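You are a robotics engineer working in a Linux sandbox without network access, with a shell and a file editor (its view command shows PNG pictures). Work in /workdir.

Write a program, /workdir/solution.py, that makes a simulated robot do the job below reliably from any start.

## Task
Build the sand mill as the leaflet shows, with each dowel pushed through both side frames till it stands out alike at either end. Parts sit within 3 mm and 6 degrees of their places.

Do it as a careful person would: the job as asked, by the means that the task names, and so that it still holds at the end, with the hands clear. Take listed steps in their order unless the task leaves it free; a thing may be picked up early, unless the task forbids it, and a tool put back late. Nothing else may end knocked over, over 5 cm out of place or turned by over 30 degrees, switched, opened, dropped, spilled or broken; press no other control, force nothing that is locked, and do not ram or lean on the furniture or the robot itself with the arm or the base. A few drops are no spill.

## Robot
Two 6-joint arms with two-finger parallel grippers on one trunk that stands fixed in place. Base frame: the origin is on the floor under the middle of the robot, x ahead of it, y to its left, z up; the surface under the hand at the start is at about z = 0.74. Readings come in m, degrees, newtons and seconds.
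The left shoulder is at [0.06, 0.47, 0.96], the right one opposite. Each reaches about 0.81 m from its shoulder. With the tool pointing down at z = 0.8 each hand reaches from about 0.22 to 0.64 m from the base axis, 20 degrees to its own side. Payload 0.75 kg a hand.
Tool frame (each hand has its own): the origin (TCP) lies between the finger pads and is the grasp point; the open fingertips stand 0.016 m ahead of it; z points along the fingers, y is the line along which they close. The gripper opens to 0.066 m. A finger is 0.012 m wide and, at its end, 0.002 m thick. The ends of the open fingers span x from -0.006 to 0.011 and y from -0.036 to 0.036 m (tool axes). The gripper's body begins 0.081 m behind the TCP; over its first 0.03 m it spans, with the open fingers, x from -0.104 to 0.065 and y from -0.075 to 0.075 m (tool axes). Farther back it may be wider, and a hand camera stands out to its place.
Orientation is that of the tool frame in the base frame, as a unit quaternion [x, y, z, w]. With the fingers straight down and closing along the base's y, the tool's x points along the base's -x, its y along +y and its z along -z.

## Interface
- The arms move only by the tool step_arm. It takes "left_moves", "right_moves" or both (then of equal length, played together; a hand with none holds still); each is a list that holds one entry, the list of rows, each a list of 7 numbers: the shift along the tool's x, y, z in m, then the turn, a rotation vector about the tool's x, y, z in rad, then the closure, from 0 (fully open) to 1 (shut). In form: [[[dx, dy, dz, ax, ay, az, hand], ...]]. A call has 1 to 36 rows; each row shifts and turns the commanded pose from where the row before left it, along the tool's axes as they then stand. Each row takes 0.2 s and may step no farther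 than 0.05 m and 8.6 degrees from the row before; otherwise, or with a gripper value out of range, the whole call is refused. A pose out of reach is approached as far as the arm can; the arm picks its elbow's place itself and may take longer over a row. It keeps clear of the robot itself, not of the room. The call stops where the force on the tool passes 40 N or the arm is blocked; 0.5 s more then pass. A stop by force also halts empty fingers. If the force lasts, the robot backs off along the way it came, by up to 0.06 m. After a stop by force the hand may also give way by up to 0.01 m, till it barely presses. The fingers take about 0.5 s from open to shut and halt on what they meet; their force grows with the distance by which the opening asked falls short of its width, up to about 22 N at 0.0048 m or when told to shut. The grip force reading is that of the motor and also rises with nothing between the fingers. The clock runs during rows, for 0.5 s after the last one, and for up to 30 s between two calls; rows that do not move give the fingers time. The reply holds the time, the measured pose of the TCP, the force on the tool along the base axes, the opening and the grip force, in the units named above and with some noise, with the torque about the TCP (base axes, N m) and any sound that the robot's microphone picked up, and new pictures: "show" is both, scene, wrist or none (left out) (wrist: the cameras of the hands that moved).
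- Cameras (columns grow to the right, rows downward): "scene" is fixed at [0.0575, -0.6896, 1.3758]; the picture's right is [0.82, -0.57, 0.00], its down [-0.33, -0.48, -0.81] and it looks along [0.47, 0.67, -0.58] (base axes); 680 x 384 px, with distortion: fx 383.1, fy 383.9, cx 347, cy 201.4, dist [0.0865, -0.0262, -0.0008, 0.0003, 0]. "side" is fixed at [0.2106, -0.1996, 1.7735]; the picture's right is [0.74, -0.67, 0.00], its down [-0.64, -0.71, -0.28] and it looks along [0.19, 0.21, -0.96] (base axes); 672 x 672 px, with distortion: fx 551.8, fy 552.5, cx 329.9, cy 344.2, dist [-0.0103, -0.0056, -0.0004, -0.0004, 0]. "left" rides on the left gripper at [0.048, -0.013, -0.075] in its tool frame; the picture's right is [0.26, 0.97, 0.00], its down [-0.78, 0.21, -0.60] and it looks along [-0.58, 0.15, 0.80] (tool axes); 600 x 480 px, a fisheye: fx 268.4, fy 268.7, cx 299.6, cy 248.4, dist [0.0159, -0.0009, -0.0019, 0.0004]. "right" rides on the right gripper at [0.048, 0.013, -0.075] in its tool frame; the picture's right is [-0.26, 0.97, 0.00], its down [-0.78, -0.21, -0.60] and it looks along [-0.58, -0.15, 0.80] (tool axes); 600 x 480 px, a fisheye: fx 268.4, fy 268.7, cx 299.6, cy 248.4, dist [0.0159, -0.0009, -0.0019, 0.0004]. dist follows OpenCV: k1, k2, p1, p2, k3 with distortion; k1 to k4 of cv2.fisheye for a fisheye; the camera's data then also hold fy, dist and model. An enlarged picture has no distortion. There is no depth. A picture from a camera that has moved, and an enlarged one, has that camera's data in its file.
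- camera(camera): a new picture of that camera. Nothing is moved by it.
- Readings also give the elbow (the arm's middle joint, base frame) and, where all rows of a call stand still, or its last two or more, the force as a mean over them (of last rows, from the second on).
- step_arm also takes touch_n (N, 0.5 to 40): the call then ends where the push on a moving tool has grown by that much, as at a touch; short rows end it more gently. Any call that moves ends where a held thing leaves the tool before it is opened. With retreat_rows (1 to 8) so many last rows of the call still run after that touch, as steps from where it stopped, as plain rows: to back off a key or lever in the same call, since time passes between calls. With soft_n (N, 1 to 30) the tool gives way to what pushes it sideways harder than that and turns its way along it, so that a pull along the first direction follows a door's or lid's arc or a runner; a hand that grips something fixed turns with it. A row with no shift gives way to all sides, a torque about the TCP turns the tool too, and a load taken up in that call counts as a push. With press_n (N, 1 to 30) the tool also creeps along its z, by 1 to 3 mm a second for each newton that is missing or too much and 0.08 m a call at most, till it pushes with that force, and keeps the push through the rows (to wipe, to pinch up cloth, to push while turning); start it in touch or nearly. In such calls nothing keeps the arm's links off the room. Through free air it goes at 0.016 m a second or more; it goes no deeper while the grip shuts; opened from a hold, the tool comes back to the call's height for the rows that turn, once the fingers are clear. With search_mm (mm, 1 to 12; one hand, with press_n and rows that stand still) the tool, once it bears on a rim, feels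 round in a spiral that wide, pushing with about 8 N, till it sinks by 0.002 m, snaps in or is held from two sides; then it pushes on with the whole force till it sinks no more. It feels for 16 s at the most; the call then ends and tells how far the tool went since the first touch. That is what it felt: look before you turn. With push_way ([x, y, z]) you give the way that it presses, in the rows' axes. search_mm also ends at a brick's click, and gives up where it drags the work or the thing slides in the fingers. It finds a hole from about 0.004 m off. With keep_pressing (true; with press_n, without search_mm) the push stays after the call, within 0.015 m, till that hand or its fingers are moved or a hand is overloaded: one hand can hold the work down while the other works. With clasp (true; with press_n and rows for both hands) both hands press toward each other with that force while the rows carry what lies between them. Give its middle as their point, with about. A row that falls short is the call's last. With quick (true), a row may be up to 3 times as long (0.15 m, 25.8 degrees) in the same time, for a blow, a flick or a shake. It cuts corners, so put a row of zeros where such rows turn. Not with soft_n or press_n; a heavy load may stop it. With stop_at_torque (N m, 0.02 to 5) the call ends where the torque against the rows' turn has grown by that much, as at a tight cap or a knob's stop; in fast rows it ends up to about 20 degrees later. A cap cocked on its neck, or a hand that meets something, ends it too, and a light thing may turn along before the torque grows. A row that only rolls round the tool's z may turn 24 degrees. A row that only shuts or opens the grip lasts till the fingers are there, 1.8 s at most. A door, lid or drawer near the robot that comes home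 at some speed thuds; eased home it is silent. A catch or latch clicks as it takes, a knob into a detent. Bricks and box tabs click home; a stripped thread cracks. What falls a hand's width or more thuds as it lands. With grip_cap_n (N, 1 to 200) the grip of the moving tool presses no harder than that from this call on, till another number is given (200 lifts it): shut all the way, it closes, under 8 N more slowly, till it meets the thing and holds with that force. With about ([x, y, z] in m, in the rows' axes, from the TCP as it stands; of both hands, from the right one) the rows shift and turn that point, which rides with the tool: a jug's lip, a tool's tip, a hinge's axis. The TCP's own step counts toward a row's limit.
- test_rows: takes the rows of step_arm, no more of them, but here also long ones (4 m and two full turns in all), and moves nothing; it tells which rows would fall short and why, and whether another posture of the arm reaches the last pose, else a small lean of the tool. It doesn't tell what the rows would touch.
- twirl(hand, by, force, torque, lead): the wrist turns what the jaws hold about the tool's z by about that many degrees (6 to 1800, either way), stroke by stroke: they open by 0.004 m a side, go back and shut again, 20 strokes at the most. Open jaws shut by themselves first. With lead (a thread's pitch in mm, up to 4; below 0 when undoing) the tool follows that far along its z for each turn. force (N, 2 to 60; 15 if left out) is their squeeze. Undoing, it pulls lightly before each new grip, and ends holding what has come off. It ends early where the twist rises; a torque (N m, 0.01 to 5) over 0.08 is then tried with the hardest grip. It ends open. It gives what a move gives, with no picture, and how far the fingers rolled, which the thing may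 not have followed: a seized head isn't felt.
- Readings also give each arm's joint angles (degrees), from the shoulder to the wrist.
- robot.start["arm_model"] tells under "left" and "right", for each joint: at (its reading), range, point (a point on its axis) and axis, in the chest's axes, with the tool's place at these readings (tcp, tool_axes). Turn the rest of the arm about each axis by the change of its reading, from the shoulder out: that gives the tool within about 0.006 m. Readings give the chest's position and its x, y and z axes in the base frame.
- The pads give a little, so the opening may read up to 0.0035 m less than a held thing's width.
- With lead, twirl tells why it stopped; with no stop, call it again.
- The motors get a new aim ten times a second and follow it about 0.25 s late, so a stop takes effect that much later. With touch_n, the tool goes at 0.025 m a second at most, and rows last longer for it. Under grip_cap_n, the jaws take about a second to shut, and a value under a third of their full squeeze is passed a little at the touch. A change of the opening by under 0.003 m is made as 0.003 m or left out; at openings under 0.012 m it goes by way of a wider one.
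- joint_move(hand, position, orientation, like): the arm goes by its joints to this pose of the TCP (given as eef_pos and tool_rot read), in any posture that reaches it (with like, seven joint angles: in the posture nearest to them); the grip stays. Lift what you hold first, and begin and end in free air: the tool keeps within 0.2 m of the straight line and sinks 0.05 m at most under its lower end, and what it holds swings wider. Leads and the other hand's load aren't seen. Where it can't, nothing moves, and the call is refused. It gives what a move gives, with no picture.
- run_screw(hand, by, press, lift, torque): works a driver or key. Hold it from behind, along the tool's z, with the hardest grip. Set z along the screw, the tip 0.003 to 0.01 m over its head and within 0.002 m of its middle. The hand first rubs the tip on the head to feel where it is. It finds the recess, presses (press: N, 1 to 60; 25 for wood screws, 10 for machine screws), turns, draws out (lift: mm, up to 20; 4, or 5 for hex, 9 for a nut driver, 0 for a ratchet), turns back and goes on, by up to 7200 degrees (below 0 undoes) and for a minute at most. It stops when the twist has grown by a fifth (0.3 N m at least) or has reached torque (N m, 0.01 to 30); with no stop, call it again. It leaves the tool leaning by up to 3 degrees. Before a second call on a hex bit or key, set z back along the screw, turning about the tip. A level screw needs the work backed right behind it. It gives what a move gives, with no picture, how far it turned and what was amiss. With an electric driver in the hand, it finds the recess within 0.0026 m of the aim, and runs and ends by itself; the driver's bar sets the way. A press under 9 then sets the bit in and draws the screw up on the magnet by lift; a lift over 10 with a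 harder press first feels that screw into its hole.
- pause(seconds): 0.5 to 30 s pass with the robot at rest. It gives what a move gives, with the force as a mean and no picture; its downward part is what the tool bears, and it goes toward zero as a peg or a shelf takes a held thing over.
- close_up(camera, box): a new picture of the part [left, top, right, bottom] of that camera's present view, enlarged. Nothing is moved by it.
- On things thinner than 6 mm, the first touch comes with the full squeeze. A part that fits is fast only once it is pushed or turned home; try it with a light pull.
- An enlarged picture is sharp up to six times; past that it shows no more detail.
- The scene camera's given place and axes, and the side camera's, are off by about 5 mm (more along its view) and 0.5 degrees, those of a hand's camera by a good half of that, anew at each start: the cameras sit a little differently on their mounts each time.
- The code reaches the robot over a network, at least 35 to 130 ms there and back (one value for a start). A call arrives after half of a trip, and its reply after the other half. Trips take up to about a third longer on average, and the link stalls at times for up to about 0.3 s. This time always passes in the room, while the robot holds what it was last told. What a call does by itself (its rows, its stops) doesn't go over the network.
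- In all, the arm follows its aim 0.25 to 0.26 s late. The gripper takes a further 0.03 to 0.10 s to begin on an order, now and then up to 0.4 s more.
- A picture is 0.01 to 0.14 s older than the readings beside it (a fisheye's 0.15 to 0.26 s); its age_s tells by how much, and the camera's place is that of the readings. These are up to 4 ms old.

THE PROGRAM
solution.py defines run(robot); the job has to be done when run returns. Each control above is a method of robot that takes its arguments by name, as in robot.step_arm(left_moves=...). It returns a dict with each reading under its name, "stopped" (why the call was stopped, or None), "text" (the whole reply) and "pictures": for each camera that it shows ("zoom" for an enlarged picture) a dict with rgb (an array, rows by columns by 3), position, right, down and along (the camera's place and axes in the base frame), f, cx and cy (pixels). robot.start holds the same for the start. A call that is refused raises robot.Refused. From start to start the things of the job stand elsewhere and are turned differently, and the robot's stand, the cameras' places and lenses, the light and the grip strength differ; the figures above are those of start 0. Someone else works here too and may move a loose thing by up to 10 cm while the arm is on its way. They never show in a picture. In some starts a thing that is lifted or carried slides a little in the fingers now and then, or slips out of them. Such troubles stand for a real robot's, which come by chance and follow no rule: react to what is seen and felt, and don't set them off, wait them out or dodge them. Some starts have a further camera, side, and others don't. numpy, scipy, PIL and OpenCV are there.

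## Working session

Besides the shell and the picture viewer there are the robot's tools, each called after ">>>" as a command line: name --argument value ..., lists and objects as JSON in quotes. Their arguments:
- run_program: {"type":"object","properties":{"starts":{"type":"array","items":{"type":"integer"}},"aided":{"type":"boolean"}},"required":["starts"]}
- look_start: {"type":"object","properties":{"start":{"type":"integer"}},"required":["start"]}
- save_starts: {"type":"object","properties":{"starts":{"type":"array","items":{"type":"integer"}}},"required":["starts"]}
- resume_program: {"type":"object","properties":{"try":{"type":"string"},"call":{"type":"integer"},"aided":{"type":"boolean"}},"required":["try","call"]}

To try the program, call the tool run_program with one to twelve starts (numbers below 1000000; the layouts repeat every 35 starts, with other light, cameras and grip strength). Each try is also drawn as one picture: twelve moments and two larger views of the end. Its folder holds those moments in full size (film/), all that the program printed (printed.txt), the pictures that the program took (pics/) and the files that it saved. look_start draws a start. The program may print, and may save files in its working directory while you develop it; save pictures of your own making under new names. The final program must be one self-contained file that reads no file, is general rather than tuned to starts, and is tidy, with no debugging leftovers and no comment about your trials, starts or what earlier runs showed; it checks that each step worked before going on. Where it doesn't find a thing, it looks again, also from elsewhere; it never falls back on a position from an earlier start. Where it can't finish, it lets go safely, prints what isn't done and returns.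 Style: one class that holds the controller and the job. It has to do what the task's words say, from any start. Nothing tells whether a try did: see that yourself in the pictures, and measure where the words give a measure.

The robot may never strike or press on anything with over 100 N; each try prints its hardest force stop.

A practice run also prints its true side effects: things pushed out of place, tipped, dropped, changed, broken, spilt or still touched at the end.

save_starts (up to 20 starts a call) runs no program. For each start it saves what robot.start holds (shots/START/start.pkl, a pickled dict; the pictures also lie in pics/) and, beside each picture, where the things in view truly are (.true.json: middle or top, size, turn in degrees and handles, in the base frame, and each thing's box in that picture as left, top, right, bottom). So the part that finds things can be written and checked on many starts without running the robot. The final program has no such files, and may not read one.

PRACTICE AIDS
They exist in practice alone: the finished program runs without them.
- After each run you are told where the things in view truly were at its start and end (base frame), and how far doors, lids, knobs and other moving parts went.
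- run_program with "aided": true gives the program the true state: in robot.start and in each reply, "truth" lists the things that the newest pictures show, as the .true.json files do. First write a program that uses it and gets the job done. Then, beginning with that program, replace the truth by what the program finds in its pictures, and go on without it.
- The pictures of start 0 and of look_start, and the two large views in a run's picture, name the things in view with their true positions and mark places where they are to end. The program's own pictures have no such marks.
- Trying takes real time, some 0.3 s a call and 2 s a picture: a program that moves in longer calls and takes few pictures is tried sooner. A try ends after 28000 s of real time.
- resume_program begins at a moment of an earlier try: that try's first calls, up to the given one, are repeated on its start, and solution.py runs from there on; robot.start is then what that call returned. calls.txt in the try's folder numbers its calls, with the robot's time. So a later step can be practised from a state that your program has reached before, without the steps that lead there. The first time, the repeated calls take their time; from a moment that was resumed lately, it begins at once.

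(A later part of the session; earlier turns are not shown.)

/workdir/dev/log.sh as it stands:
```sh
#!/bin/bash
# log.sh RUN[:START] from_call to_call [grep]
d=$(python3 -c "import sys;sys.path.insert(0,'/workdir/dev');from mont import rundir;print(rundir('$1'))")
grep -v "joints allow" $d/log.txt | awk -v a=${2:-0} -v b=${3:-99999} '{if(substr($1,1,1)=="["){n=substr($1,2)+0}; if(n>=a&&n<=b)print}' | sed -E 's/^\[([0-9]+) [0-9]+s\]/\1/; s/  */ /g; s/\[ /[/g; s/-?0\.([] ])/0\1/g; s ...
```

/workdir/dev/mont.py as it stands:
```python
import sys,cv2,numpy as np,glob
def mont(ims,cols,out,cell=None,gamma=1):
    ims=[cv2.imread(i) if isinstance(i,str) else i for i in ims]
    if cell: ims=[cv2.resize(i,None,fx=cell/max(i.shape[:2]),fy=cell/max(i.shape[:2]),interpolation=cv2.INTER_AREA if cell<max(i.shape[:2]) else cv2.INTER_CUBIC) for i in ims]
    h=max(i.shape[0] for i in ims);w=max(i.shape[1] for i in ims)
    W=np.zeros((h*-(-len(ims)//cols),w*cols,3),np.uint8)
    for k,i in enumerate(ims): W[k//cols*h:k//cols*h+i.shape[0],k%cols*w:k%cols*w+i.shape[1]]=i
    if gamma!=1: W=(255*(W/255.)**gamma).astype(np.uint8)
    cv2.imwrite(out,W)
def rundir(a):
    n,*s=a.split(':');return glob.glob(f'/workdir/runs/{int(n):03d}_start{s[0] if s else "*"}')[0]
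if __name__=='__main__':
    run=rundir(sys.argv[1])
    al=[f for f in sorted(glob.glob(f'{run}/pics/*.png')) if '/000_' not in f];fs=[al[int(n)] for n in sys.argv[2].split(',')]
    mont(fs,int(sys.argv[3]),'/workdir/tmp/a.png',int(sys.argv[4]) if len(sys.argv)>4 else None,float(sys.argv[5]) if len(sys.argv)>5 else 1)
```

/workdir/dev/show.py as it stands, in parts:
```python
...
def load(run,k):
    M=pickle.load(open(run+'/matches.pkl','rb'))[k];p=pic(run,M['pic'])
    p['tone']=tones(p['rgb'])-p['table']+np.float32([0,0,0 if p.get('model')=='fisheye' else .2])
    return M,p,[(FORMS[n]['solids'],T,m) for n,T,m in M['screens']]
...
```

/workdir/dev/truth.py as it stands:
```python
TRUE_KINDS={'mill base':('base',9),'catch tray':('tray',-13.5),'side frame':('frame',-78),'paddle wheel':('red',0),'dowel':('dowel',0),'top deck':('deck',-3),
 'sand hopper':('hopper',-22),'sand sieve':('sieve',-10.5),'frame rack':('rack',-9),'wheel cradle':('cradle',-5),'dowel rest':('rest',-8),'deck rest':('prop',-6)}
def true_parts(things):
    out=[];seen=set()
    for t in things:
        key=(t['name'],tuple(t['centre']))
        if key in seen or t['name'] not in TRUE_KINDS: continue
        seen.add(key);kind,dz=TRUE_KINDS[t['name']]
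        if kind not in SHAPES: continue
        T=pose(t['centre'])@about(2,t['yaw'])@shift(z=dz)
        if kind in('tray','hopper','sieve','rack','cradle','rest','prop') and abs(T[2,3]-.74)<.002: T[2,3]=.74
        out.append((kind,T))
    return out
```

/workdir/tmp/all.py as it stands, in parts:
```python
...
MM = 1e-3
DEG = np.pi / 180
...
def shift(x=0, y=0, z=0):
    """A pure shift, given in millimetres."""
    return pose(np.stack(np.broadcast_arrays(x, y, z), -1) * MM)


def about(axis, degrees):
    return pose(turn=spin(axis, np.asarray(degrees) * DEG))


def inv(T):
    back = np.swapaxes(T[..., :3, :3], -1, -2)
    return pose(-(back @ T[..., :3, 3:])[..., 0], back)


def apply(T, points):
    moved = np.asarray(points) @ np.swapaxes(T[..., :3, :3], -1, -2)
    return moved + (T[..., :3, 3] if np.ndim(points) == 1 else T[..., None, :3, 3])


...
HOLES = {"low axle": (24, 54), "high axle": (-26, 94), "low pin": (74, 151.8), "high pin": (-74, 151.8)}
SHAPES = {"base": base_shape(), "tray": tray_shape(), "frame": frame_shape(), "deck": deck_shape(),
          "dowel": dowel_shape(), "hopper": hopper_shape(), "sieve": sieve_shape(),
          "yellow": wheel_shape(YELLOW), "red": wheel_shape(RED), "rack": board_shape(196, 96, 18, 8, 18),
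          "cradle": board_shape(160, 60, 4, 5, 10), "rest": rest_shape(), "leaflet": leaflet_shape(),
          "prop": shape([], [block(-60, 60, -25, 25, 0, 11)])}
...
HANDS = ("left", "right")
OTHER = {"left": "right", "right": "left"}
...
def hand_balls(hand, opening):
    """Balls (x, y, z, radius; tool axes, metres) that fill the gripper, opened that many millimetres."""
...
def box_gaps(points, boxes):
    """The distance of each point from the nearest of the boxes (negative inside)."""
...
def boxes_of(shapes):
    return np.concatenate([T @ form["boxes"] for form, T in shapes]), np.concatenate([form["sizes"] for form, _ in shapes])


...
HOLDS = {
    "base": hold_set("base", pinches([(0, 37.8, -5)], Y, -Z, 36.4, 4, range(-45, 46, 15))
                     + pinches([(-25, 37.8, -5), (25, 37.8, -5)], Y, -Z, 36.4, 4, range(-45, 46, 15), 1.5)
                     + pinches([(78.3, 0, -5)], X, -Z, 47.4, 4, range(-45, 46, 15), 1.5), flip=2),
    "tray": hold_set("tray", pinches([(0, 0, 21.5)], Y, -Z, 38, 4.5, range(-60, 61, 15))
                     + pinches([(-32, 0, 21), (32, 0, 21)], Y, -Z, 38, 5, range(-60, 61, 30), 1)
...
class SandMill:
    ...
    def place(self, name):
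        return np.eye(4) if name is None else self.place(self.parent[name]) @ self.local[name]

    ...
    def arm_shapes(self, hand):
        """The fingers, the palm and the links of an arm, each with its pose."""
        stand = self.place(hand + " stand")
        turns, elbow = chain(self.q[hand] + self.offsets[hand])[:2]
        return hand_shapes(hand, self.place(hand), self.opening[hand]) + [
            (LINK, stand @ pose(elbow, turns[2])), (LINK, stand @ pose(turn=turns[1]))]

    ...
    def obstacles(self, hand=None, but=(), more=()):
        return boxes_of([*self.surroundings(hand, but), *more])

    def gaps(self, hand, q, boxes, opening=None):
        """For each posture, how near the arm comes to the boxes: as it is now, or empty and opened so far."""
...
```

```bash
cd /workdir; W=200 dev/log.sh 042:68 618 639 | grep -v " m[0-9]* p" | head -30; sed -n 110,167p src/g_plan.py; sed -n 80,186p src/d_arm.py
```

```text
618 -> left tcp [328.59 -128.98 844.2 ] open 8.6 F [1.1, 0.4, -0.6] grip 32.8
620 check_hold left 2 4
621 hand_over left
621 step_aside right
623 check_hold left
624 grip right dowel 2 0
632 trim right [-0.4 0.2 -20.2 0.4 0 -0.1] -> [0.3 0.4 0 0.2 0 0 ]
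632 creep left [0.51 -0.35 -0.36]
633 -> right tcp [417.22 -185.65 880 ] open 8.6 F [-0.4, -0.4, -0.2] grip 33.0
635 check_hold right 2 4
637 short right [-8.45 16.1 -7.53] [34.97 25. 119.12 100.72 41.88 48.32]
637 creep left [-0.09 0.23 -1.54]
638 SAVED 638_axle
638 SETBACK ('it found no way there; nothing moved',) ['assemble', 'g', 'g', 'axle', 'g', 'take_up', 'g', 'go', 'travel', 'follow', 'follow', 'send', 'send', 'anchor', 'g', 'call', '_answer']
638 recover False
638 limit_grip left 200
638 -> left tcp [287.5 -129.57 915.04] open 22.7 F [-2.9, 5.5, 2.1] grip 0.1
638 limit_grip right 200
638 -> right tcp [343.59 -96.15 851.34] open 8.6 F [6.0, -5.3, -4.7] grip 32.8
639 withdraw right
        widths = np.broadcast_to(widths, cost.shape)
        for width in np.unique(widths[np.isfinite(cost)]):
            some = np.isfinite(cost) & (widths == width)
            gap = self.gaps(hand, q[:, some], boxes, min(width + SLACK, FULL_OPENING)).min(0)
            cost[some] += np.where(gap > -2 * MM, 2 * np.maximum(1 - gap / (6 * MM), 0) ** 2 + 8 * (gap < 0.5 * MM), np.inf)
        return cost

    def scatter(self, hand, tools):
        """A cost for the finest work: the straighter the elbow, the less exactly the arm comes to rest."""
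        return 6 * np.nan_to_num(np.maximum(75 * DEG - self.joints(hand, tools)[..., 2], 0) / (30 * DEG)) ** 2

    def worth(self, name, targets, away, hands=HANDS, extra=0):
        """For each hand and hold, the cost of putting the part at the best of these targets."""
        kind = self.kind[name]
        holds, boxes = HOLDS[kind], self.obstacles(but=[name])
        tools = targets[:, None, None] @ symmetries(kind)[:, None] @ holds["tool"]
        extra = np.reshape(extra, (-1, 1, 1)) + holds["cost"]
        return {hand: self.efforts(hand, tools, holds["width"], extra + (0 if hand in hands else np.inf), boxes, away)
                .min((0, 1)) for hand in HANDS}

    def passes(self, kind, giver, tool, width, value):
        """The cost of each hold (symmetry by hold) for the hand that takes over from one at that tool pose."""
        holds, boxes = HOLDS[kind], boxes_of(hand_shapes(giver, tool, width + SLACK))
        tools = symmetries(kind, 15)[:, None] @ holds["tool"]
        cost = np.zeros(tools.shape[:2]) + value + holds["cost"] / 2
        for j in np.flatnonzero(np.isfinite(value)):
            balls = hand_balls(OTHER[giver], min(holds["width"][j] + SLACK, FULL_OPENING))
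            gap = (box_gaps(apply(tools[:, j], balls[:, :3]), boxes) - balls[:, 3]).min(-1)
            cost[:, j] += np.where(gap > 12 * MM, 4 + 2 * np.maximum(1 - gap / 0.05, 0), np.inf)
        return cost

    def with_passes(self, kind, value, rounds):
        """The worth of each hold if the part may be passed from hand to hand first."""
        holds = HOLDS[kind]
        for _ in range(rounds):
            value = {hand: np.minimum(value[hand], holds["cost"] + [self.passes(kind, hand, tool, width, value[OTHER[hand]]).min()
                                                                    for tool, width in zip(holds["tool"], holds["width"])])
                     for hand in HANDS}
        return value

    def best_grasp(self, name, value, hands):
        """The cost, the hand, the hold and the tool's pose (in the part's axes), and how far that is askew."""
        kind = self.kind[name]
        holds, boxes = HOLDS[kind], self.obstacles()
        best = (np.inf, None, None, None, None)
        for skew in range(0, 37, 6):
            if best[0] < skew ** 2 / 12 + min((value[hand].min() for hand in hands), default=0):
                break
            reaches = holds["width"] / 2 * np.sin(skew * DEG) < 16.5 - holds["pad"][:, 2] / MM
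            penalty = np.where(reaches, skew ** 2 / 12, np.inf)
            askew = pose(holds["pad"]) @ about(0, sorted({skew, -skew}))[:, None] @ pose(-holds["pad"])
            grasps = (symmetries(kind)[:, None] @ holds["tool"])[:, None] @ askew
            for hand in hands:
                cost = self.efforts(hand, self.place(name) @ grasps, holds["width"], value[hand] + penalty, boxes, LIFT * Z)
                i, k, j = np.unravel_index(cost.argmin(), cost.shape)
                if cost[i, k, j] < best[0]:
                    best = (cost[i, k, j], hand, j, grasps[i, k, j], askew[k, j])
        return best
def finger_section(depth):
    """Across a finger, that many millimetres behind its tip: x from and to, y from and to."""
    half, middle = np.interp(depth, (0, 66, 74), (5.5, 27.5, 19)), np.interp(depth, (0, 66), (3.5, 0.5))
    return middle - half, middle + half, 0.1 * min(depth, 66), np.interp(depth, (0, 49, 66), (2, 23.6, 25.5))


def finger_balls():
    balls = []
    for depth in (1.5, 5, 10, 16, 24, 34, 46, 60, 76):
        x0, x1, y0, y1 = finger_section(depth)
        radius = (y1 - y0) / 2
        count = 1 + int(np.ceil((x1 - x0 - 2 * radius) / (radius + 4)))
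        balls += [(x, y0 + radius, 16 - depth, radius) for x in np.linspace(x0 + radius, x1 - radius, count)]
    return np.array(balls)


def finger_shape(sign):
    depths = (0, 20, 49, 66, 88)
    return shape([], [np.vstack([block(*finger_section(d), 16 - d, 16 - d) for d in ends]) * [1, sign, 1]
                      for ends in zip(depths, depths[1:])])


def palm_shape(sign):
    return shape([], [block(-20, 20, -75, 75, -100, -73), block(47, 66, -10 - 13 * sign, 10 - 13 * sign, -95, -75),
                      block(-104, -55, -21, 21, -133, -90), block(-55, 0, -15, 15, -135, -105),
                      block(-30, 30, -32, 32, -220, -100)])


FINGER_BALLS = finger_balls()
FINGERS = {sign: finger_shape(sign) for sign in (1, -1)}
PALMS = {hand: palm_shape(SIDE[hand]) for hand in HANDS}
LINK = shape([], [block(-30, 45, -35, 35, -20, 300)])
FURNITURE = shape([], [block(100, 1100, -900, 900, 700, 740), block(-200, 172, -620, 620, 770, 835),
                       block(-40, 140, 380, 560, 835, 1000), block(-40, 140, -560, -380, 835, 1000)])
SITE = shape([], [block(-132, 132, -86, 86, -18, 170)])
UNKNOWN = shape([], [block(200, 1100, -900, 900, 500, 740)])


def hand_balls(hand, opening):
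    """Balls (x, y, z, radius; tool axes, metres) that fill the gripper, opened that many millimetres."""
    finger = FINGER_BALLS + [0, opening / 2, 0, 0]
    palm = [(x, y, -87, 16) for x in (-7, 7) for y in np.linspace(-62, 62, 7)]
    palm += [(x, y, z, 14) for x in (-91, -68) for y in (-9, 9) for z in (-103, -120)]
    palm += [(56, -13 * SIDE[hand], -85, 16), (33, 0, -88, 9), (-40, 0, -122, 17)]
    palm += [(0, 0, z, 36) for z in (-128, -165, -200)]
    return np.vstack([finger, finger * [1, -1, 1, 1], palm]) * MM


def box_gaps(points, boxes):
    """The distance of each point from the nearest of the boxes (negative inside)."""
    poses, sizes = boxes
    flat = points.reshape(-1, 3).astype(np.float32)
    low, high = flat.min(0), flat.max(0)
    reach = (np.abs(poses[:, :3, :3]) @ sizes[:, :3, None])[..., 0] + 0.08
    near = ((poses[:, :3, 3] + reach > low) & (poses[:, :3, 3] - reach < high)).all(1)
    gaps = np.full(len(flat), 0.08, np.float32)
    for back, (a, b, c, radius) in zip(inv(poses[near]).astype(np.float32), sizes[near].astype(np.float32)):
        x, y, z = np.abs(back[:3, :3] @ flat.T + back[:3, 3:])
        x, y, z = x - (a - radius), y - (b - radius), z - c
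        side = np.hypot(np.maximum(x, 0), np.maximum(y, 0)) + np.minimum(np.maximum(x, y), 0) - radius
        np.minimum(gaps, np.hypot(np.maximum(side, 0), np.maximum(z, 0)) + np.minimum(np.maximum(side, z), 0), gaps)
    return gaps.reshape(points.shape[:-1])


def boxes_of(shapes):
    return np.concatenate([T @ form["boxes"] for form, T in shapes]), np.concatenate([form["sizes"] for form, _ in shapes])


def joined(*boxes):
    return tuple(map(np.concatenate, zip(*boxes)))


def hand_shapes(hand, tool, opening):
    return [*((FINGERS[s], tool @ shift(y=s * opening / 2)) for s in (1, -1)), (PALMS[hand], tool)]


def pace(path, speed=1.0):
    """The running length of a path of postures, in rows at that share of the full speed."""
    T = forward(path)
    steps = np.maximum(norm(np.diff(T[:, :3, 3], axis=0)) / 0.036, np.abs(np.diff(path, axis=0)).max(1) / (8 * DEG))
    steps = np.maximum(steps, norm(log(inv(T[:-1]) @ T[1:])[:, 3:]) / (7 * DEG))
    return np.r_[0, np.cumsum(steps)] / speed


def resample(path, lengths, at):
    return np.stack([np.interp(at, lengths, joint) for joint in path.T], -1)


def between(a, b, count):
    return a + np.linspace(0, 1, count)[:, None] * (b - a)


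def straight(A, B, count):
    """Poses along the straight line from A to B."""
    share = np.linspace(0, 1, count)[:, None]
    turn = Rotation.from_rotvec(share * log(inv(A) @ B)[3:]).as_matrix()
    return pose(A[:3, 3] + share * (B - A)[:3, 3], A[:3, :3] @ turn)


def pointing(azimuth, tilt, roll):
    """The tool leaning from straight down toward an azimuth; at roll 0 its camera is on the upper side."""
    return about(2, azimuth) @ about(1, -np.asarray(tilt)) @ about(0, 180) @ about(2, roll)


def backing(tool, line):
    """The vector along that line which leads back from the tool."""
    return line * -np.sign(tool[..., :3, 2] @ line)[..., None]
```

```bash
cd /workdir; ls runs/042_start64/film runs/042_start68/film; grep -n "def arm_shapes" -A8 src/*.py; cat dev/near.py | head -30
```

```text
runs/042_start64/film:
00_0s.png
01_23s.png
02_87s.png
03_111s.png
04_147s.png
05_183s.png
06_245s.png
07_314s.png
08_407s.png
09_483s.png
10_570s.png
11_701s.png

runs/042_start68/film:
00_0s.png
01_66s.png
02_94s.png
03_141s.png
04_219s.png
05_275s.png
06_375s.png
07_456s.png
08_619s.png
09_845s.png
10_924s.png
11_1078s.png
src/f_sight.py:4:    def arm_shapes(self, hand):
src/f_sight.py-5-        """The fingers, the palm and the links of an arm, each with its pose."""
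src/f_sight.py-6-        stand = self.place(hand + " stand")
src/f_sight.py-7-        turns, elbow = chain(self.q[hand] + self.offsets[hand])[:2]
src/f_sight.py-8-        return hand_shapes(hand, self.place(hand), self.opening[hand]) + [
src/f_sight.py-9-            (LINK, stand @ pose(elbow, turns[2])), (LINK, stand @ pose(turn=turns[1]))]
src/f_sight.py-10-
src/f_sight.py-11-    def screens(self, hand, camera, but=()):
src/f_sight.py-12-        """All that may hide something from a hand's camera at that pose."""
"""near.py RUN:START state kinds [mm]: calls at which a hand came near those things (as known in that state)"""
import sys,os
exec(open('/workdir/dev/lib.py').read())
from mont import rundir
run=rundir(sys.argv[1]);d,n,tag=pickle.load(open(glob.glob(run+f'/state_*{sys.argv[2]}*.pkl')[0],'rb'))
m=SandMill.__new__(SandMill);m.__dict__.update(d);kinds=sys.argv[3].split(',');lim=float(sys.argv[4]) if len(sys.argv)>4 else 12
boxes=boxes_of([(SHAPES[k],m.place(n_)) for n_,k in m.kind.items() if (k in kinds or n_ in kinds) and m.parent[n_] is None])
out=[]
for s in pickle.load(open(run+'/servo.pkl','rb')):
    if s['n']<n: continue
    q=between(s['q0'],s['q1'],6) if len(s['aims'])<7 else np.vstack([s['aims']+(s['q1']-s['aims'][-1]),s['q1']])
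    g=m.gaps(s['hand'],q,boxes,20)/MM
    if g.min()<lim: out.append(f"{s['n']}{s['hand'][0]}{s['by'][0]}:{g.min():.0f}")
print(' '.join(out[:150]))
```

```bash
cd /workdir; export OMP_NUM_THREADS=1 OPENBLAS_NUM_THREADS=1; cat > tmp/w1.py <<'E'
import sys,os
exec(open('/workdir/dev/lib.py').read())
ims=[]
for run,st in(('runs/042_start64','405_axle'),('runs/042_start68','638_axle')):
    d,n,tag=pickle.load(open(f'{run}/state_{st}.pkl','rb'))
    m=SandMill.__new__(SandMill);m.__dict__.update(d)
    print(run,{h:np.round(m.q[h]/DEG) for h in HANDS})
    for h in HANDS:
        o=OTHER[h]
        print(h,'tool',np.round(m.place(h)[:3,3]/MM),'z',np.round(m.place(h)[:3,2],2),'x',np.round(m.place(h)[:3,0],2),'gaps to other',[round(float(m.gaps(h,m.q[h],boxes_of([s]))/MM),1) for s in m.arm_shapes(o)],'rest',m.gaps(h,m.q[h],m.obstacles())/MM)
        balls=hand_balls(h,m.opening[h]);g=box_gaps(apply(m.place(h),balls[:,:3]),boxes_of(m.arm_shapes(o)))-balls[:,3];k=g.argmin()
        print('   nearest ball',np.round(balls[k]/MM),'in other tool axes',np.round(apply(inv(m.place(o))@m.place(h),balls[k,:3])/MM))
    ims.append(cv2.imread(sorted(glob.glob(run+'/film/*.png'))[-1]))
print(ims[0].shape)
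cv2.imwrite('tmp/a.png',np.hstack(ims))
E
python3 tmp/w1.py
```

```text
runs/042_start64 {'left': array([-72.,  40.,  75.,  37.,  36.,  -8.]), 'right': array([ 40.,  35., 112.,  97.,  42.,  46.])}
left tool [317. -88. 872.] z [ 0.48 -0.38 -0.79] x [ 0.01  0.9  -0.43] gaps to other [26.1, 0.4, 12.5, 40.0, 40.0] rest 39.99999821186066
   nearest ball [-1. 13. 14.  1.] in other tool axes [ 30. -18. -55.]
right tool [350. -63. 811.] z [-0.04  0.84 -0.55] x [0.08 0.55 0.83] gaps to other [2.8, 3.6, 40.0, 40.0, 40.0] rest 20.744296222925186
   nearest ball [ 17. -20. -44.   9.] in other tool axes [ 8.  4. 25.]
runs/042_start68 {'left': array([-82.,  46.,  62.,  61.,  53.,  94.]), 'right': array([ 35.,  25., 119., 101.,  42.,  48.])}
left tool [ 288. -130.  915.] z [ 0.73 -0.32 -0.6 ] x [ 0.56 -0.22  0.8 ] gaps to other [40.0, 7.9, -1.4, 40.0, 40.0] rest 39.99999821186066
   nearest ball [-2. 14. 11.  2.] in other tool axes [ 19. -53. -73.]
right tool [344. -96. 851.] z [ 0.01  0.83 -0.56] x [-0.01  0.56  0.83] gaps to other [-4.2, 14.0, 40.0, 40.0, 40.0] rest 39.99999821186066
   nearest ball [  7. -41. -87.  16.] in other tool axes [ 7. 27. 27.]
(400, 640, 3)
```

View /workdir/tmp/a.png

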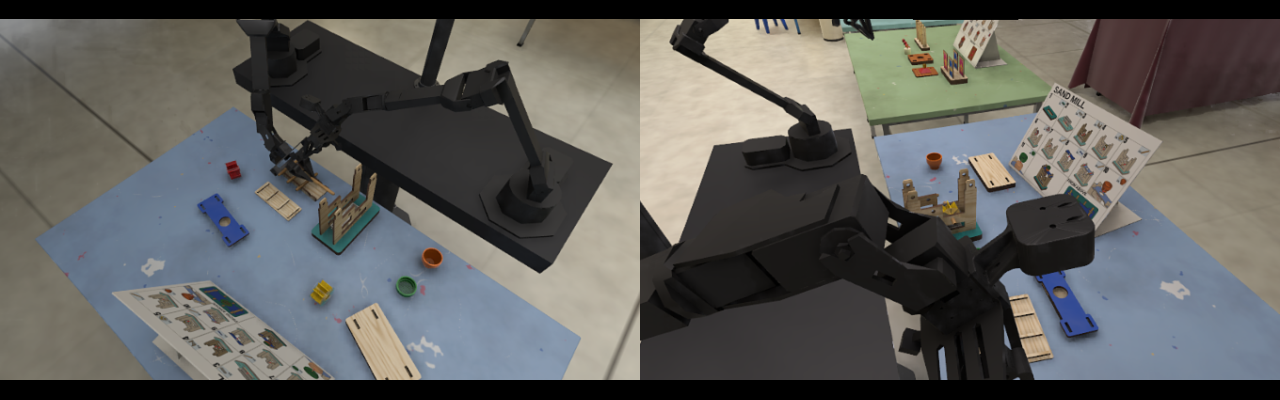

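```bash
cd /workdir; export OMP_NUM_THREADS=1 OPENBLAS_NUM_THREADS=1; for r in 041_start54 041_start55 041_start56 041_start57 042_start63 042_start65; do echo $r $(grep -E "nudge left|\] nudge |\] settle|\] brace " runs/$r/log.txt | sed -E 's/.*nudge left (-?[0-9]+).*/\1/; s/.*\] nudge dowel.*/|N/; s/.*\] settle.*/S/; s/.*\] brace.*/B/' | tr '\n' ' '); done; cat > tmp/w2.py <<'E'
exec(open('/workdir/dev/lib.py').read())
tool=HOLDS['dowel']['tool'][0];balls=hand_balls('left',10)
for hole in('low axle','high axle','low pin'):
  x,z=HOLES[hole]
  for name,shapes in(('frames',[(SHAPES['frame'],shift(y=s*25)) for s in(1,-1)]),('deck',[(SHAPES['deck'],shift(z=140))]),('base',[(SHAPES['base'],np.eye(4))])):
    b=boxes_of(shapes)
    print(hole,name,[[round(float((box_gaps(apply(shift(x,-t,z)@about(1,a)@tool,balls[:,:3]),b)-balls[:,3]).min()/MM),1) for a in(0,12,30,45)] for t in(10,5,0)])
print(SHAPES['deck']['points'].min(0),SHAPES['deck']['points'].max(0))
E
python3 tmp/w2.py; grep -n "grip_cap\|limit_grip\|LIGHT_GRIP\|self.aim\b\|self.aim\[" src/*.py dev/dry.py dev/harness.py | cut -c1-140
```

```text
041_start54 S S S B |N 19 12 6 3 2 0 0 S B |N 13 6 1 1 -0 S S B |N 18 10 3 1 0 S B |N 16 7 0 -0 S S S
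041_start55 S S S B |N 20 13 12 11 10 10 9 9 9 9 S |N B 10 3 1 1 0 S B B B B B B S B |N 17 10 4 0 0 S |N B 1 0 S B |N 18 9 1 0 S B |N 15 8 2 0 S |N B 3 0 S S
041_start56 S S S B |N 18 11 4 2 0 S B |N 13 5 0 -0 S S B |N 17 9 1 -1 S B |N 19 11 3 1 0 S |N B 3 -0 S S
041_start57 S S S S S B |N 17 10 3 0 -0 S B |N 14 6 2 0 S S B |N 17 9 1 0 S B |N 18 12 4 1 0 S S S
042_start63 S S S S B |N 16 9 2 1 0 S B |N 7 3 1 1 0 S S B |N 17 8 2 0 S B |N 18 10 3 1 0 S S |N B 0 S
042_start65 S S S B B |N 17 10 3 1 0 S B |N 13 9 2 1 -2 S S S B |N 16 7 0 S B |N 18 10 2 0 S S S
low axle frames [[14.5, 14.5, 14.5, 14.5], [9.5, 9.5, 9.5, 9.5], [4.5, 4.5, 4.5, 4.5]]
low axle deck [[44.0, 44.0, 44.0, 44.0], [44.0, 44.0, 44.0, 44.0], [44.0, 44.0, 40.2, 40.9]]
low axle base [[44.0, 44.0, 43.7, 42.6], [44.0, 44.0, 43.7, 42.1], [44.0, 44.0, 43.7, 41.5]]
high axle frames [[14.5, 14.5, 14.5, 14.5], [9.5, 9.5, 9.5, 9.5], [4.5, 4.5, 4.5, 4.5]]
high axle deck [[36.9, 37.4, 38.0, 37.9], [33.2, 33.7, 34.1, 34.1], [29.6, 30.3, 30.5, 30.5]]
high axle base [[44.0, 44.0, 44.0, 44.0], [44.0, 44.0, 44.0, 44.0], [44.0, 44.0, 44.0, 44.0]]
low pin frames [[14.5, 14.5, 14.5, 14.5], [9.5, 9.5, 9.5, 9.5], [4.5, 4.5, 4.5, 4.5]]
low pin deck [[10.0, 9.2, 8.2, 7.8], [5.8, 5.3, 4.0, 3.1], [2.0, 0.9, 0.1, 0.1]]
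low pin base [[44.0, 44.0, 44.0, 44.0], [44.0, 44.0, 44.0, 44.0], [44.0, 44.0, 44.0, 44.0]]
[-0.093 -0.035  0.   ] [0.093 0.035 0.006]
src/e_core.py:10:LIGHT_GRIP = 4
src/e_core.py:28:        self.aim, self.closure, self.resting, self.firm = {}, {}, {}, set()
src/e_core.py:30:        self.hold, self.gripped, self.grip_cap = {}, {}, dict.fromkeys(HANDS, 200)
src/e_core.py:47:            self.aim[hand], self.closure[hand], self.resting[hand] = None, 0.0, self.q[hand]
src/e_core.py:159:        self.aim[hand], self.resting[hand] = aim, self.q[hand]
src/e_core.py:169:                if options or self.aim[hand] is None or norm(creep[:3]) < 0.7 * MM:
src/e_core.py:171:                self.aim[hand] = self.aim[hand] @ exp(creep * 1.5 * MM / norm(creep[:3]))
src/e_core.py:173:            if self.aim[hand] is None:
src/e_core.py:176:            poses = np.concatenate([self.aim[hand][None], poses, np.repeat(poses[-1:], count - len(poses), 0)])
src/e_core.py:178:            self.aim[hand], self.resting[hand] = poses[-1], None if hand in aims else self.q[hand]
src/e_core.py:181:            self.aim, self.resting, self.firm = dict.fromkeys(HANDS), dict(self.q), set()
src/e_core.py:202:            self.aim[hand] = None
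src/e_core.py:209:            self.aim[hand] = self.aim[hand] @ exp((0.3 if lengths[-1] > 3 else 0.12) * np.clip(miss, -limit, limit))
src/e_core.py:242:    def limit_grip(self, hand, newtons):
src/e_core.py:244:        if self.grip_cap[hand] == newtons:
src/e_core.py:248:        self.send({hand: np.repeat(aims_for(self.q[hand][None], 0), 2, 0)}, grip_cap_n=newtons)
src/e_core.py:249:        self.resting[hand], self.grip_cap[hand] = self.q[hand], newtons
src/i_job.py:108:        self.limit_grip(hand, LIGHT_GRIP)
src/i_job.py:213:        self.limit_grip(hand, LIGHT_GRIP)
src/i_job.py:226:        self.limit_grip(hand, 200)
src/i_job.py:344:        self.limit_grip(holder, LIGHT_GRIP)
src/i_job.py:363:            self.limit_grip(other, 200)
src/i_job.py:370:        self.limit_grip(hand, 200)
src/i_job.py:389:        self.limit_grip(hand, LIGHT_GRIP)
src/i_job.py:416:        self.limit_grip(hand, LIGHT_GRIP)
src/k_run.py:75:        self.aim, self.firm = dict.fromkeys(HANDS), set()
src/k_run.py:77:            self.limit_grip(hand, 200)
dev/dry.py:68:    def limit_grip(m,*a): pass
dev/harness.py:44:for _n in('grip','press','limit_grip'): wrap(_n,state)
```

```bash
cd /workdir && wc -l src/*.py && cat src/a_head.py src/e_core.py
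```

```text
    93 src/a_head.py
   222 src/b_shapes.py
   280 src/c_vision.py
   147 src/c_vision2.py
   186 src/d_arm.py
    98 src/d_holds.py
   257 src/e_core.py
   119 src/f_sight.py
   174 src/f_sight2.py
   167 src/g_plan.py
   225 src/h_handle.py
   100 src/h_site.py
   581 src/i_job.py
   149 src/k_run.py
  2798 total
"""Builds the sand mill with two arms and their hand cameras.

Pictures are matched against models of the parts. One Kalman filter keeps the poses of all parts
together with the errors of both arms, so that each picture also calibrates the arm that took it.
"""
from functools import partial
from itertools import product

import cv2
import numpy as np
from scipy.sparse.csgraph import dijkstra
from scipy.spatial import ConvexHull
from scipy.spatial.transform import Rotation

cv2.setNumThreads(1)
MM = 1e-3
DEG = np.pi / 180
X, Y, Z = np.eye(3)
TABLE_TOP = 0.74


# ---------------------------------------------------------------- rigid motions
# Poses are 4 x 4 matrices; most of these functions also take stacks of them.

def spin(axis, angle):
    """The turn about axis 0, 1 or 2."""
    turn = np.zeros(np.shape(angle) + (3, 3))
    a, b = (axis + 1) % 3, (axis + 2) % 3
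    turn[..., axis, axis] = 1
    turn[..., a, a] = turn[..., b, b] = np.cos(angle)
    turn[..., b, a] = np.sin(angle)
    turn[..., a, b] = -turn[..., b, a]
    return turn


def pose(place=(0, 0, 0), turn=np.eye(3)):
    T = np.zeros(np.broadcast_shapes(np.shape(place)[:-1], turn.shape[:-2]) + (4, 4))
    T[..., :3, :3], T[..., :3, 3], T[..., 3, 3] = turn, place, 1
    return T


def shift(x=0, y=0, z=0):
    """A pure shift, given in millimetres."""
    return pose(np.stack(np.broadcast_arrays(x, y, z), -1) * MM)


def about(axis, degrees):
    return pose(turn=spin(axis, np.asarray(degrees) * DEG))


def inv(T):
    back = np.swapaxes(T[..., :3, :3], -1, -2)
    return pose(-(back @ T[..., :3, 3:])[..., 0], back)


def apply(T, points):
    moved = np.asarray(points) @ np.swapaxes(T[..., :3, :3], -1, -2)
    return moved + (T[..., :3, 3] if np.ndim(points) == 1 else T[..., None, :3, 3])


def exp(step):
    """The pose of a six-vector of shift and rotation vector."""
    return pose(step[..., :3], Rotation.from_rotvec(step[..., 3:]).as_matrix())


def log(T):
    return np.concatenate([T[..., :3, 3], Rotation.from_matrix(T[..., :3, :3]).as_rotvec()], -1)


def adjoint(T):
    """Maps a small motion given in T's own axes to the axes that T is given in."""
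    A = np.zeros((6, 6))
    A[:3, :3] = A[3:, 3:] = T[:3, :3]
    A[:3, 3:] = np.cross(T[:3, 3], T[:3, :3].T).T
    return A


def norm(v):
    return np.sqrt(np.einsum("...i,...i", v, v))


def unit(v):
    return v / np.maximum(norm(v), 1e-12)[..., None]


def nearest(turns, T):
    """The one of these turns that is most like the pose's."""
    return turns[np.einsum("kij,ij->k", turns[:, :3, :3], T[:3, :3]).argmax()]


def spread(mm, degrees):
    """A six-by-six covariance from deviations of place and turn (one value or three each)."""
    return np.diag(np.r_[np.broadcast_to(mm, 3) * MM, np.broadcast_to(degrees, 3) * DEG] ** 2)


# ---------------------------------------------------------------- the controller and the job

MODEL_ERROR = spread(0.15, 0.12)
CLEARANCE, LIFT = 22 * MM, 30 * MM
# Ever bolder searches for a route: waypoints, loss of room at an end, its gain with distance, clearance, risk to a load.
ROUTE_ROUNDS = ((70, 2 * MM, 0.15, CLEARANCE, 4), (140, 2 * MM, 0.08, 18 * MM, 5), (220, 3 * MM, 0.03, 14 * MM, 30))
EVIDENCE = 0.6
LIGHT_GRIP = 4


class Setback(Exception):
    """A step didn't go as planned. The message may be followed by the name of a part that has to be looked for."""


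class Failure(Exception):
    """The job can't be finished."""


class SandMill:
    def __init__(self, robot):
        self.robot = robot
        self.dice = np.random.default_rng(0)
        self.parent, self.local, self.block, self.kind = {}, {}, {}, {}
        self.cover = np.zeros((0, 0))
        self.q, self.opening, self.offsets = {}, {}, {}
        self.aim, self.closure, self.resting, self.firm = {}, {}, {}, set()
        self.shoulder, self.table_tone, self.lens = {}, {}, {}
        self.hold, self.gripped, self.grip_cap = {}, {}, dict.fromkeys(HANDS, 200)
        self.lost = set()
        self.frames, self.dowels, self.fitted = [], [], {}
        self.site, self.holder, self.first_side, self.reserved = None, None, 1, []
        self.table, self.unknown = ConvexHull(GROUND.reshape(-1, 3)[:, :2]).equations, 190
        start = robot.start
        for hand in HANDS:
            picture = start["pictures"][hand]
            axes = Rotation.from_matrix(np.array([picture[k] for k in ("right", "down", "along")]).T).as_matrix()
            shoulder = np.add(start["chest position"], start["arm_model"][hand]["point"][1])
            self.shoulder[hand], self.offsets[hand], self.lens[hand] = shoulder, np.zeros(6), picture
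            self.add(hand + " stand", None, pose(shoulder), spread(4, 0.4))
            self.add(hand + " arm", hand + " stand", np.eye(4), np.diag(([0.5, 0.5, 0.5, 2, 1.5, 2] * np.array(DEG)) ** 2))
            self.add(hand, hand + " arm", np.eye(4), spread(0.35, 0.1))
            self.q[hand] = self.posture(start, hand)
            mount = inv(pose(shoulder) @ forward(self.q[hand])) @ pose(picture["position"], axes)
            self.add(hand + " camera", hand, mount, spread((2.5, 2.5, 3.5), 0.35))
            self.aim[hand], self.closure[hand], self.resting[hand] = None, 0.0, self.q[hand]
        self.take(start)

    # ------------------------------------------------------------ what is known
    # Stands, arms, hands, cameras and parts form a tree of poses. Each has six numbers in the filter:
    # a small motion in its own axes or, for an arm, the errors of its six joints.

    def add(self, name, parent, T, doubt, kind=None):
        if name not in self.block:
            self.block[name] = slice(len(self.cover), len(self.cover) + 6)
            self.cover = np.pad(self.cover, (0, 6))
        block = self.block[name]
        self.cover[block], self.cover[:, block] = 0, 0
        self.cover[block, block] = doubt
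        self.parent[name], self.local[name] = parent, T
        if kind:
            self.kind[name] = kind

    def place(self, name):
        return np.eye(4) if name is None else self.place(self.parent[name]) @ self.local[name]

    def rates(self, name, seen_from=None):
        """How the pose of one thing, seen from another, changes with the numbers in the filter."""
        if name is None:
            return np.zeros((6, len(self.cover)))
        rates = adjoint(inv(self.local[name])) @ self.rates(self.parent[name])
        rates[:, self.block[name]] = jacobian(self.q[name[:-4]]) if name.endswith(" arm") else np.eye(6)
        if seen_from:
            rates -= adjoint(inv(self.place(name)) @ self.place(seen_from)) @ self.rates(seen_from)
        return rates

    def doubt(self, name, seen_from=None):
        rates = self.rates(name, seen_from)
        return rates @ self.cover @ rates.T

    def loosen(self, name, doubt):
        self.cover[self.block[name], self.block[name]] += doubt

    def learn(self, rates, matrix, vector):
        """Takes in a measurement, given as an information matrix and vector."""
        across = self.cover @ rates.T
        gain = across @ np.linalg.inv(np.eye(len(rates)) + matrix @ rates @ across)
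        self.cover = self.cover - gain @ matrix @ across.T
        self.cover = (self.cover + self.cover.T) / 2
        change = gain @ vector
        for name, block in self.block.items():
            if name.endswith(" arm"):
                self.offsets[name[:-4]] += change[block]
                self.local[name] = forward(self.q[name[:-4]] + self.offsets[name[:-4]])
            else:
                self.local[name] = self.local[name] @ exp(change[block])

    def assume(self, rates, changes, deviation):
        """Takes in something that has to be so: numbers that have these rates are to change by that much."""
        self.learn(rates, np.eye(len(rates)) / deviation ** 2, np.asarray(changes) / deviation ** 2)

    def attach(self, name, parent):
        """From now on the part moves with that parent."""
        change = np.eye(len(self.cover))
        change[self.block[name]] = self.rates(name, parent)
        self.local[name], self.parent[name] = inv(self.place(parent)) @ self.place(name), parent
        self.cover = change @ self.cover @ change.T

    def turn_round(self, name):
        """Names the axes of a part that is the same both ways round the other way."""
        change = np.eye(len(self.cover))
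        change[self.block[name], self.block[name]] = adjoint(about(2, 180))
        self.local[name], self.cover = self.local[name] @ about(2, 180), change @ self.cover @ change.T

    def held(self, hand):
        return next((name for name in self.kind if self.parent[name] == hand), None)

    def carried_by(self, name, carrier):
        return name is not None and (name == carrier or self.carried_by(self.parent[name], carrier))

    def posture(self, reply, hand):
        """The joint angles, made finer with the reading of the tool's pose."""
        q = np.delete(reply[hand + "_joint angles"], 2) * JOINT_SIGNS[hand] * DEG
        read = pose(reply[hand + "_eef_pos"] - self.shoulder[hand],
                    Rotation.from_quat(reply[hand + "_tool_rot"]).as_matrix())
        rates = jacobian(q)
        weighted = rates.T @ np.linalg.inv(spread(0.1, 0.04))
        return q + np.linalg.solve(weighted @ rates + np.eye(6) / (0.035 * DEG) ** 2,
                                   weighted @ log(inv(forward(q)) @ read))

    def take(self, reply):
        """Takes in the readings. What is left of an arm's error fades as the arm moves on."""
        self.reply = reply
        for hand in HANDS:
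            q, block = self.posture(reply, hand), self.block[hand]
            keep = np.exp(-np.abs(q - self.q[hand]).sum() / 0.8)
            self.cover[block] *= keep
            self.cover[:, block] *= keep
            self.loosen(hand, (1 - keep ** 2) * spread(0.35, 0.1) + spread(0.05, 0.015))
            self.local[hand] = exp(keep * log(self.local[hand]))
            self.local[hand + " arm"] = forward(q + self.offsets[hand])
            self.q[hand], self.opening[hand] = q, reply[hand + "_opening"] / MM

    def joints(self, hand, T):
        """The joint readings at which the tool truly has that pose."""
        return backward(inv(self.place(hand + " stand")) @ T @ inv(self.local[hand])) - self.offsets[hand]

    def tool(self, hand, q):
        return self.place(hand + " stand") @ forward(q + self.offsets[hand]) @ self.local[hand]

    # ------------------------------------------------------------ moving the arms

    def anchor(self, hand):
        """Sets the commanded pose anew where it isn't known, at the place where the arm is."""
        aim = aims_for(self.q[hand], 0)
        self.take(self.robot.joint_move(hand=hand, position=(aim[:3, 3] + self.shoulder[hand]).tolist(),
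                                        orientation=Rotation.from_matrix(aim[:3, :3]).as_quat().tolist()))
        self.aim[hand], self.resting[hand] = aim, self.q[hand]

    def send(self, aims, **options):
        """Plays poses for one or both hands. An arm that has none is asked to stay where it is;
        if it creeps away from there, its commanded pose must lie farther that way."""
        count = max(len(poses) for poses in aims.values())
        moves, self.firm = {}, self.firm - {*aims}
        for hand in (hand for hand in HANDS if hand not in self.firm):
            if hand not in aims and self.resting[hand] is not None:
                creep = log(inv(forward(self.resting[hand])) @ forward(self.q[hand]))
                if options or self.aim[hand] is None or norm(creep[:3]) < 0.7 * MM:
                    continue
                self.aim[hand] = self.aim[hand] @ exp(creep * 1.5 * MM / norm(creep[:3]))
                say('   creep',hand,creep[:3]/MM)
            if self.aim[hand] is None:
                self.anchor(hand)
            poses = aims[hand] if hand in aims else aims_for(self.q[hand][None], 0)
            poses = np.concatenate([self.aim[hand][None], poses, np.repeat(poses[-1:], count - len(poses), 0)])
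            moves[hand + "_moves"] = [np.c_[log(inv(poses[:-1]) @ poses[1:]), [self.closure[hand]] * count].tolist()]
            self.aim[hand], self.resting[hand] = poses[-1], None if hand in aims else self.q[hand]
        self.take(self.robot.step_arm(**moves, **options))
        if self.reply["stopped"]:
            self.aim, self.resting, self.firm = dict.fromkeys(HANDS), dict(self.q), set()
            raise Setback(f"the arm {self.reply['stopped']}")

    def follow(self, hand, path, speed=1.0, free=True, stay=False, retry=True):
        """Runs from the present posture along a path of postures, starting and ending softly, if need be ready to stay there.
        Where the tool comes to rest in free air tells how far off the commanded pose is."""
        path = np.vstack([self.q[hand], path])
        lengths = pace(path, speed)
        if lengths[-1] > 30:
            path = resample(path, lengths, np.linspace(0, lengths[-1], 81))
            self.follow(hand, path[1:41], speed, free)
            return self.follow(hand, path[41:], speed, free)
        ramp = 1 + int(np.ceil(min(2.5, np.sqrt(lengths[-1]))))
        rate = np.convolve(np.ones(int(np.ceil(lengths[-1] + 1e-6))), np.ones(ramp))
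        rows = resample(path, lengths, np.r_[0, np.cumsum(rate)] / rate.sum() * lengths[-1])
        way = np.clip(np.diff(rows, axis=0) * (rate.sum() / rate)[:, None] / (0.08 * DEG), -1, 1)
        aims = aims_for(rows[1:], way)[[*range(len(way)), *[-1] * (3 if stay else 1)]]
        self.send({hand: np.concatenate([aims, aims_for(rows[-1:], 0)]) if stay else aims})
        self.resting[hand] = self.q[hand] if stay else None
        miss = log(inv(forward(path[-1])) @ forward(self.q[hand]))
        if free and (norm(miss[:3]) > 8 * MM or norm(miss[3:]) > 3 * DEG):
            self.aim[hand] = None
            say('   short',hand,miss[:3]/MM,self.q[hand]/DEG)
            if not retry or norm(miss[:3]) > 25 * MM:
                raise Setback(f"the {hand} arm fell short")
            return self.follow(hand, path[-1:], 0.3, free, stay, False)
        if free:
            limit = np.repeat([2 * MM, 0.4 * DEG], 3)
            self.aim[hand] = self.aim[hand] @ exp((0.3 if lengths[-1] > 3 else 0.12) * np.clip(miss, -limit, limit))

    def line(self, hand, T, speed=1.0, free=True, stay=False):
        path = self.joints(hand, straight(self.place(hand), T, 12))
        if not np.isfinite(path).all() or np.abs(np.diff(path, axis=0)).max() > 25 * DEG:
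            raise Setback("a straight move leads out of reach")
        self.follow(hand, path[1:], speed, free, stay)

    def trim(self, hand, T, mm=1.2, speed=0.3):
        """A short move through free air, repeated while the tool comes to rest farther off than that."""
        for _ in range(4):
            if norm((self.place(hand) - T)[:3, 3]) > mm * MM or norm(log(inv(T) @ self.place(hand))[3:]) > mm * DEG:
                self.line(hand, T, speed)

    def set_opening(self, hand, opening, rows=2):
        """Stands still with the fingers that many millimetres apart (None: as they are)."""
        if opening is not None:
            self.closure[hand] = float(np.clip(1 - opening / FULL_OPENING, 0, 1))
        self.send({hand: np.repeat(aims_for(self.q[hand][None], 0), rows, 0)})
        self.resting[hand] = self.q[hand]

    def stand_firm(self, hand, T):
        """Leaves a hand commanded to that pose, so that it resists a push instead of settling where it is pushed to."""
        self.send({hand: aims_for(self.joints(hand, T)[None], 0)})
        self.firm.add(hand)

    def play(self, hand, tools):
        """Runs a hand through a few poses that lie close together, one a row."""
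        q = np.vstack([self.q[hand], self.joints(hand, tools)])
        if not np.abs(np.diff(q, axis=0)).max() < 6 * DEG:
            raise Setback("a small move leads out of reach")
        self.send({hand: aims_for(q[1:], np.clip(np.diff(q, axis=0) / (0.05 * DEG), -1, 1))[[*range(len(tools)), -1]]})

    def limit_grip(self, hand, newtons):
        """Held lightly, a part can turn between the pads and follow the hole that it is pushed into."""
        if self.grip_cap[hand] == newtons:
            return
        if self.resting[OTHER[hand]] is None and OTHER[hand] not in self.firm:
            self.set_opening(OTHER[hand], None, 1)
        self.send({hand: np.repeat(aims_for(self.q[hand][None], 0), 2, 0)}, grip_cap_n=newtons)
        self.resting[hand], self.grip_cap[hand] = self.q[hand], newtons

    def press(self, hand, force):
        """Leans on what the tool touches with that force (base axes), and eases off again."""
        q = self.q[hand]
        lean = COMPLIANCE * (jacobian(q)[:3].T @ (force @ self.place(hand)[:3, :3]))
        share = np.array([0.2, 0.4, 0.6, 0.8, 1, 1, 1])[:, None]
        self.send({hand: aims_for(q + share * lean, np.clip(lean / (0.3 * DEG), -1, 1))})
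        self.set_opening(hand, None)
```

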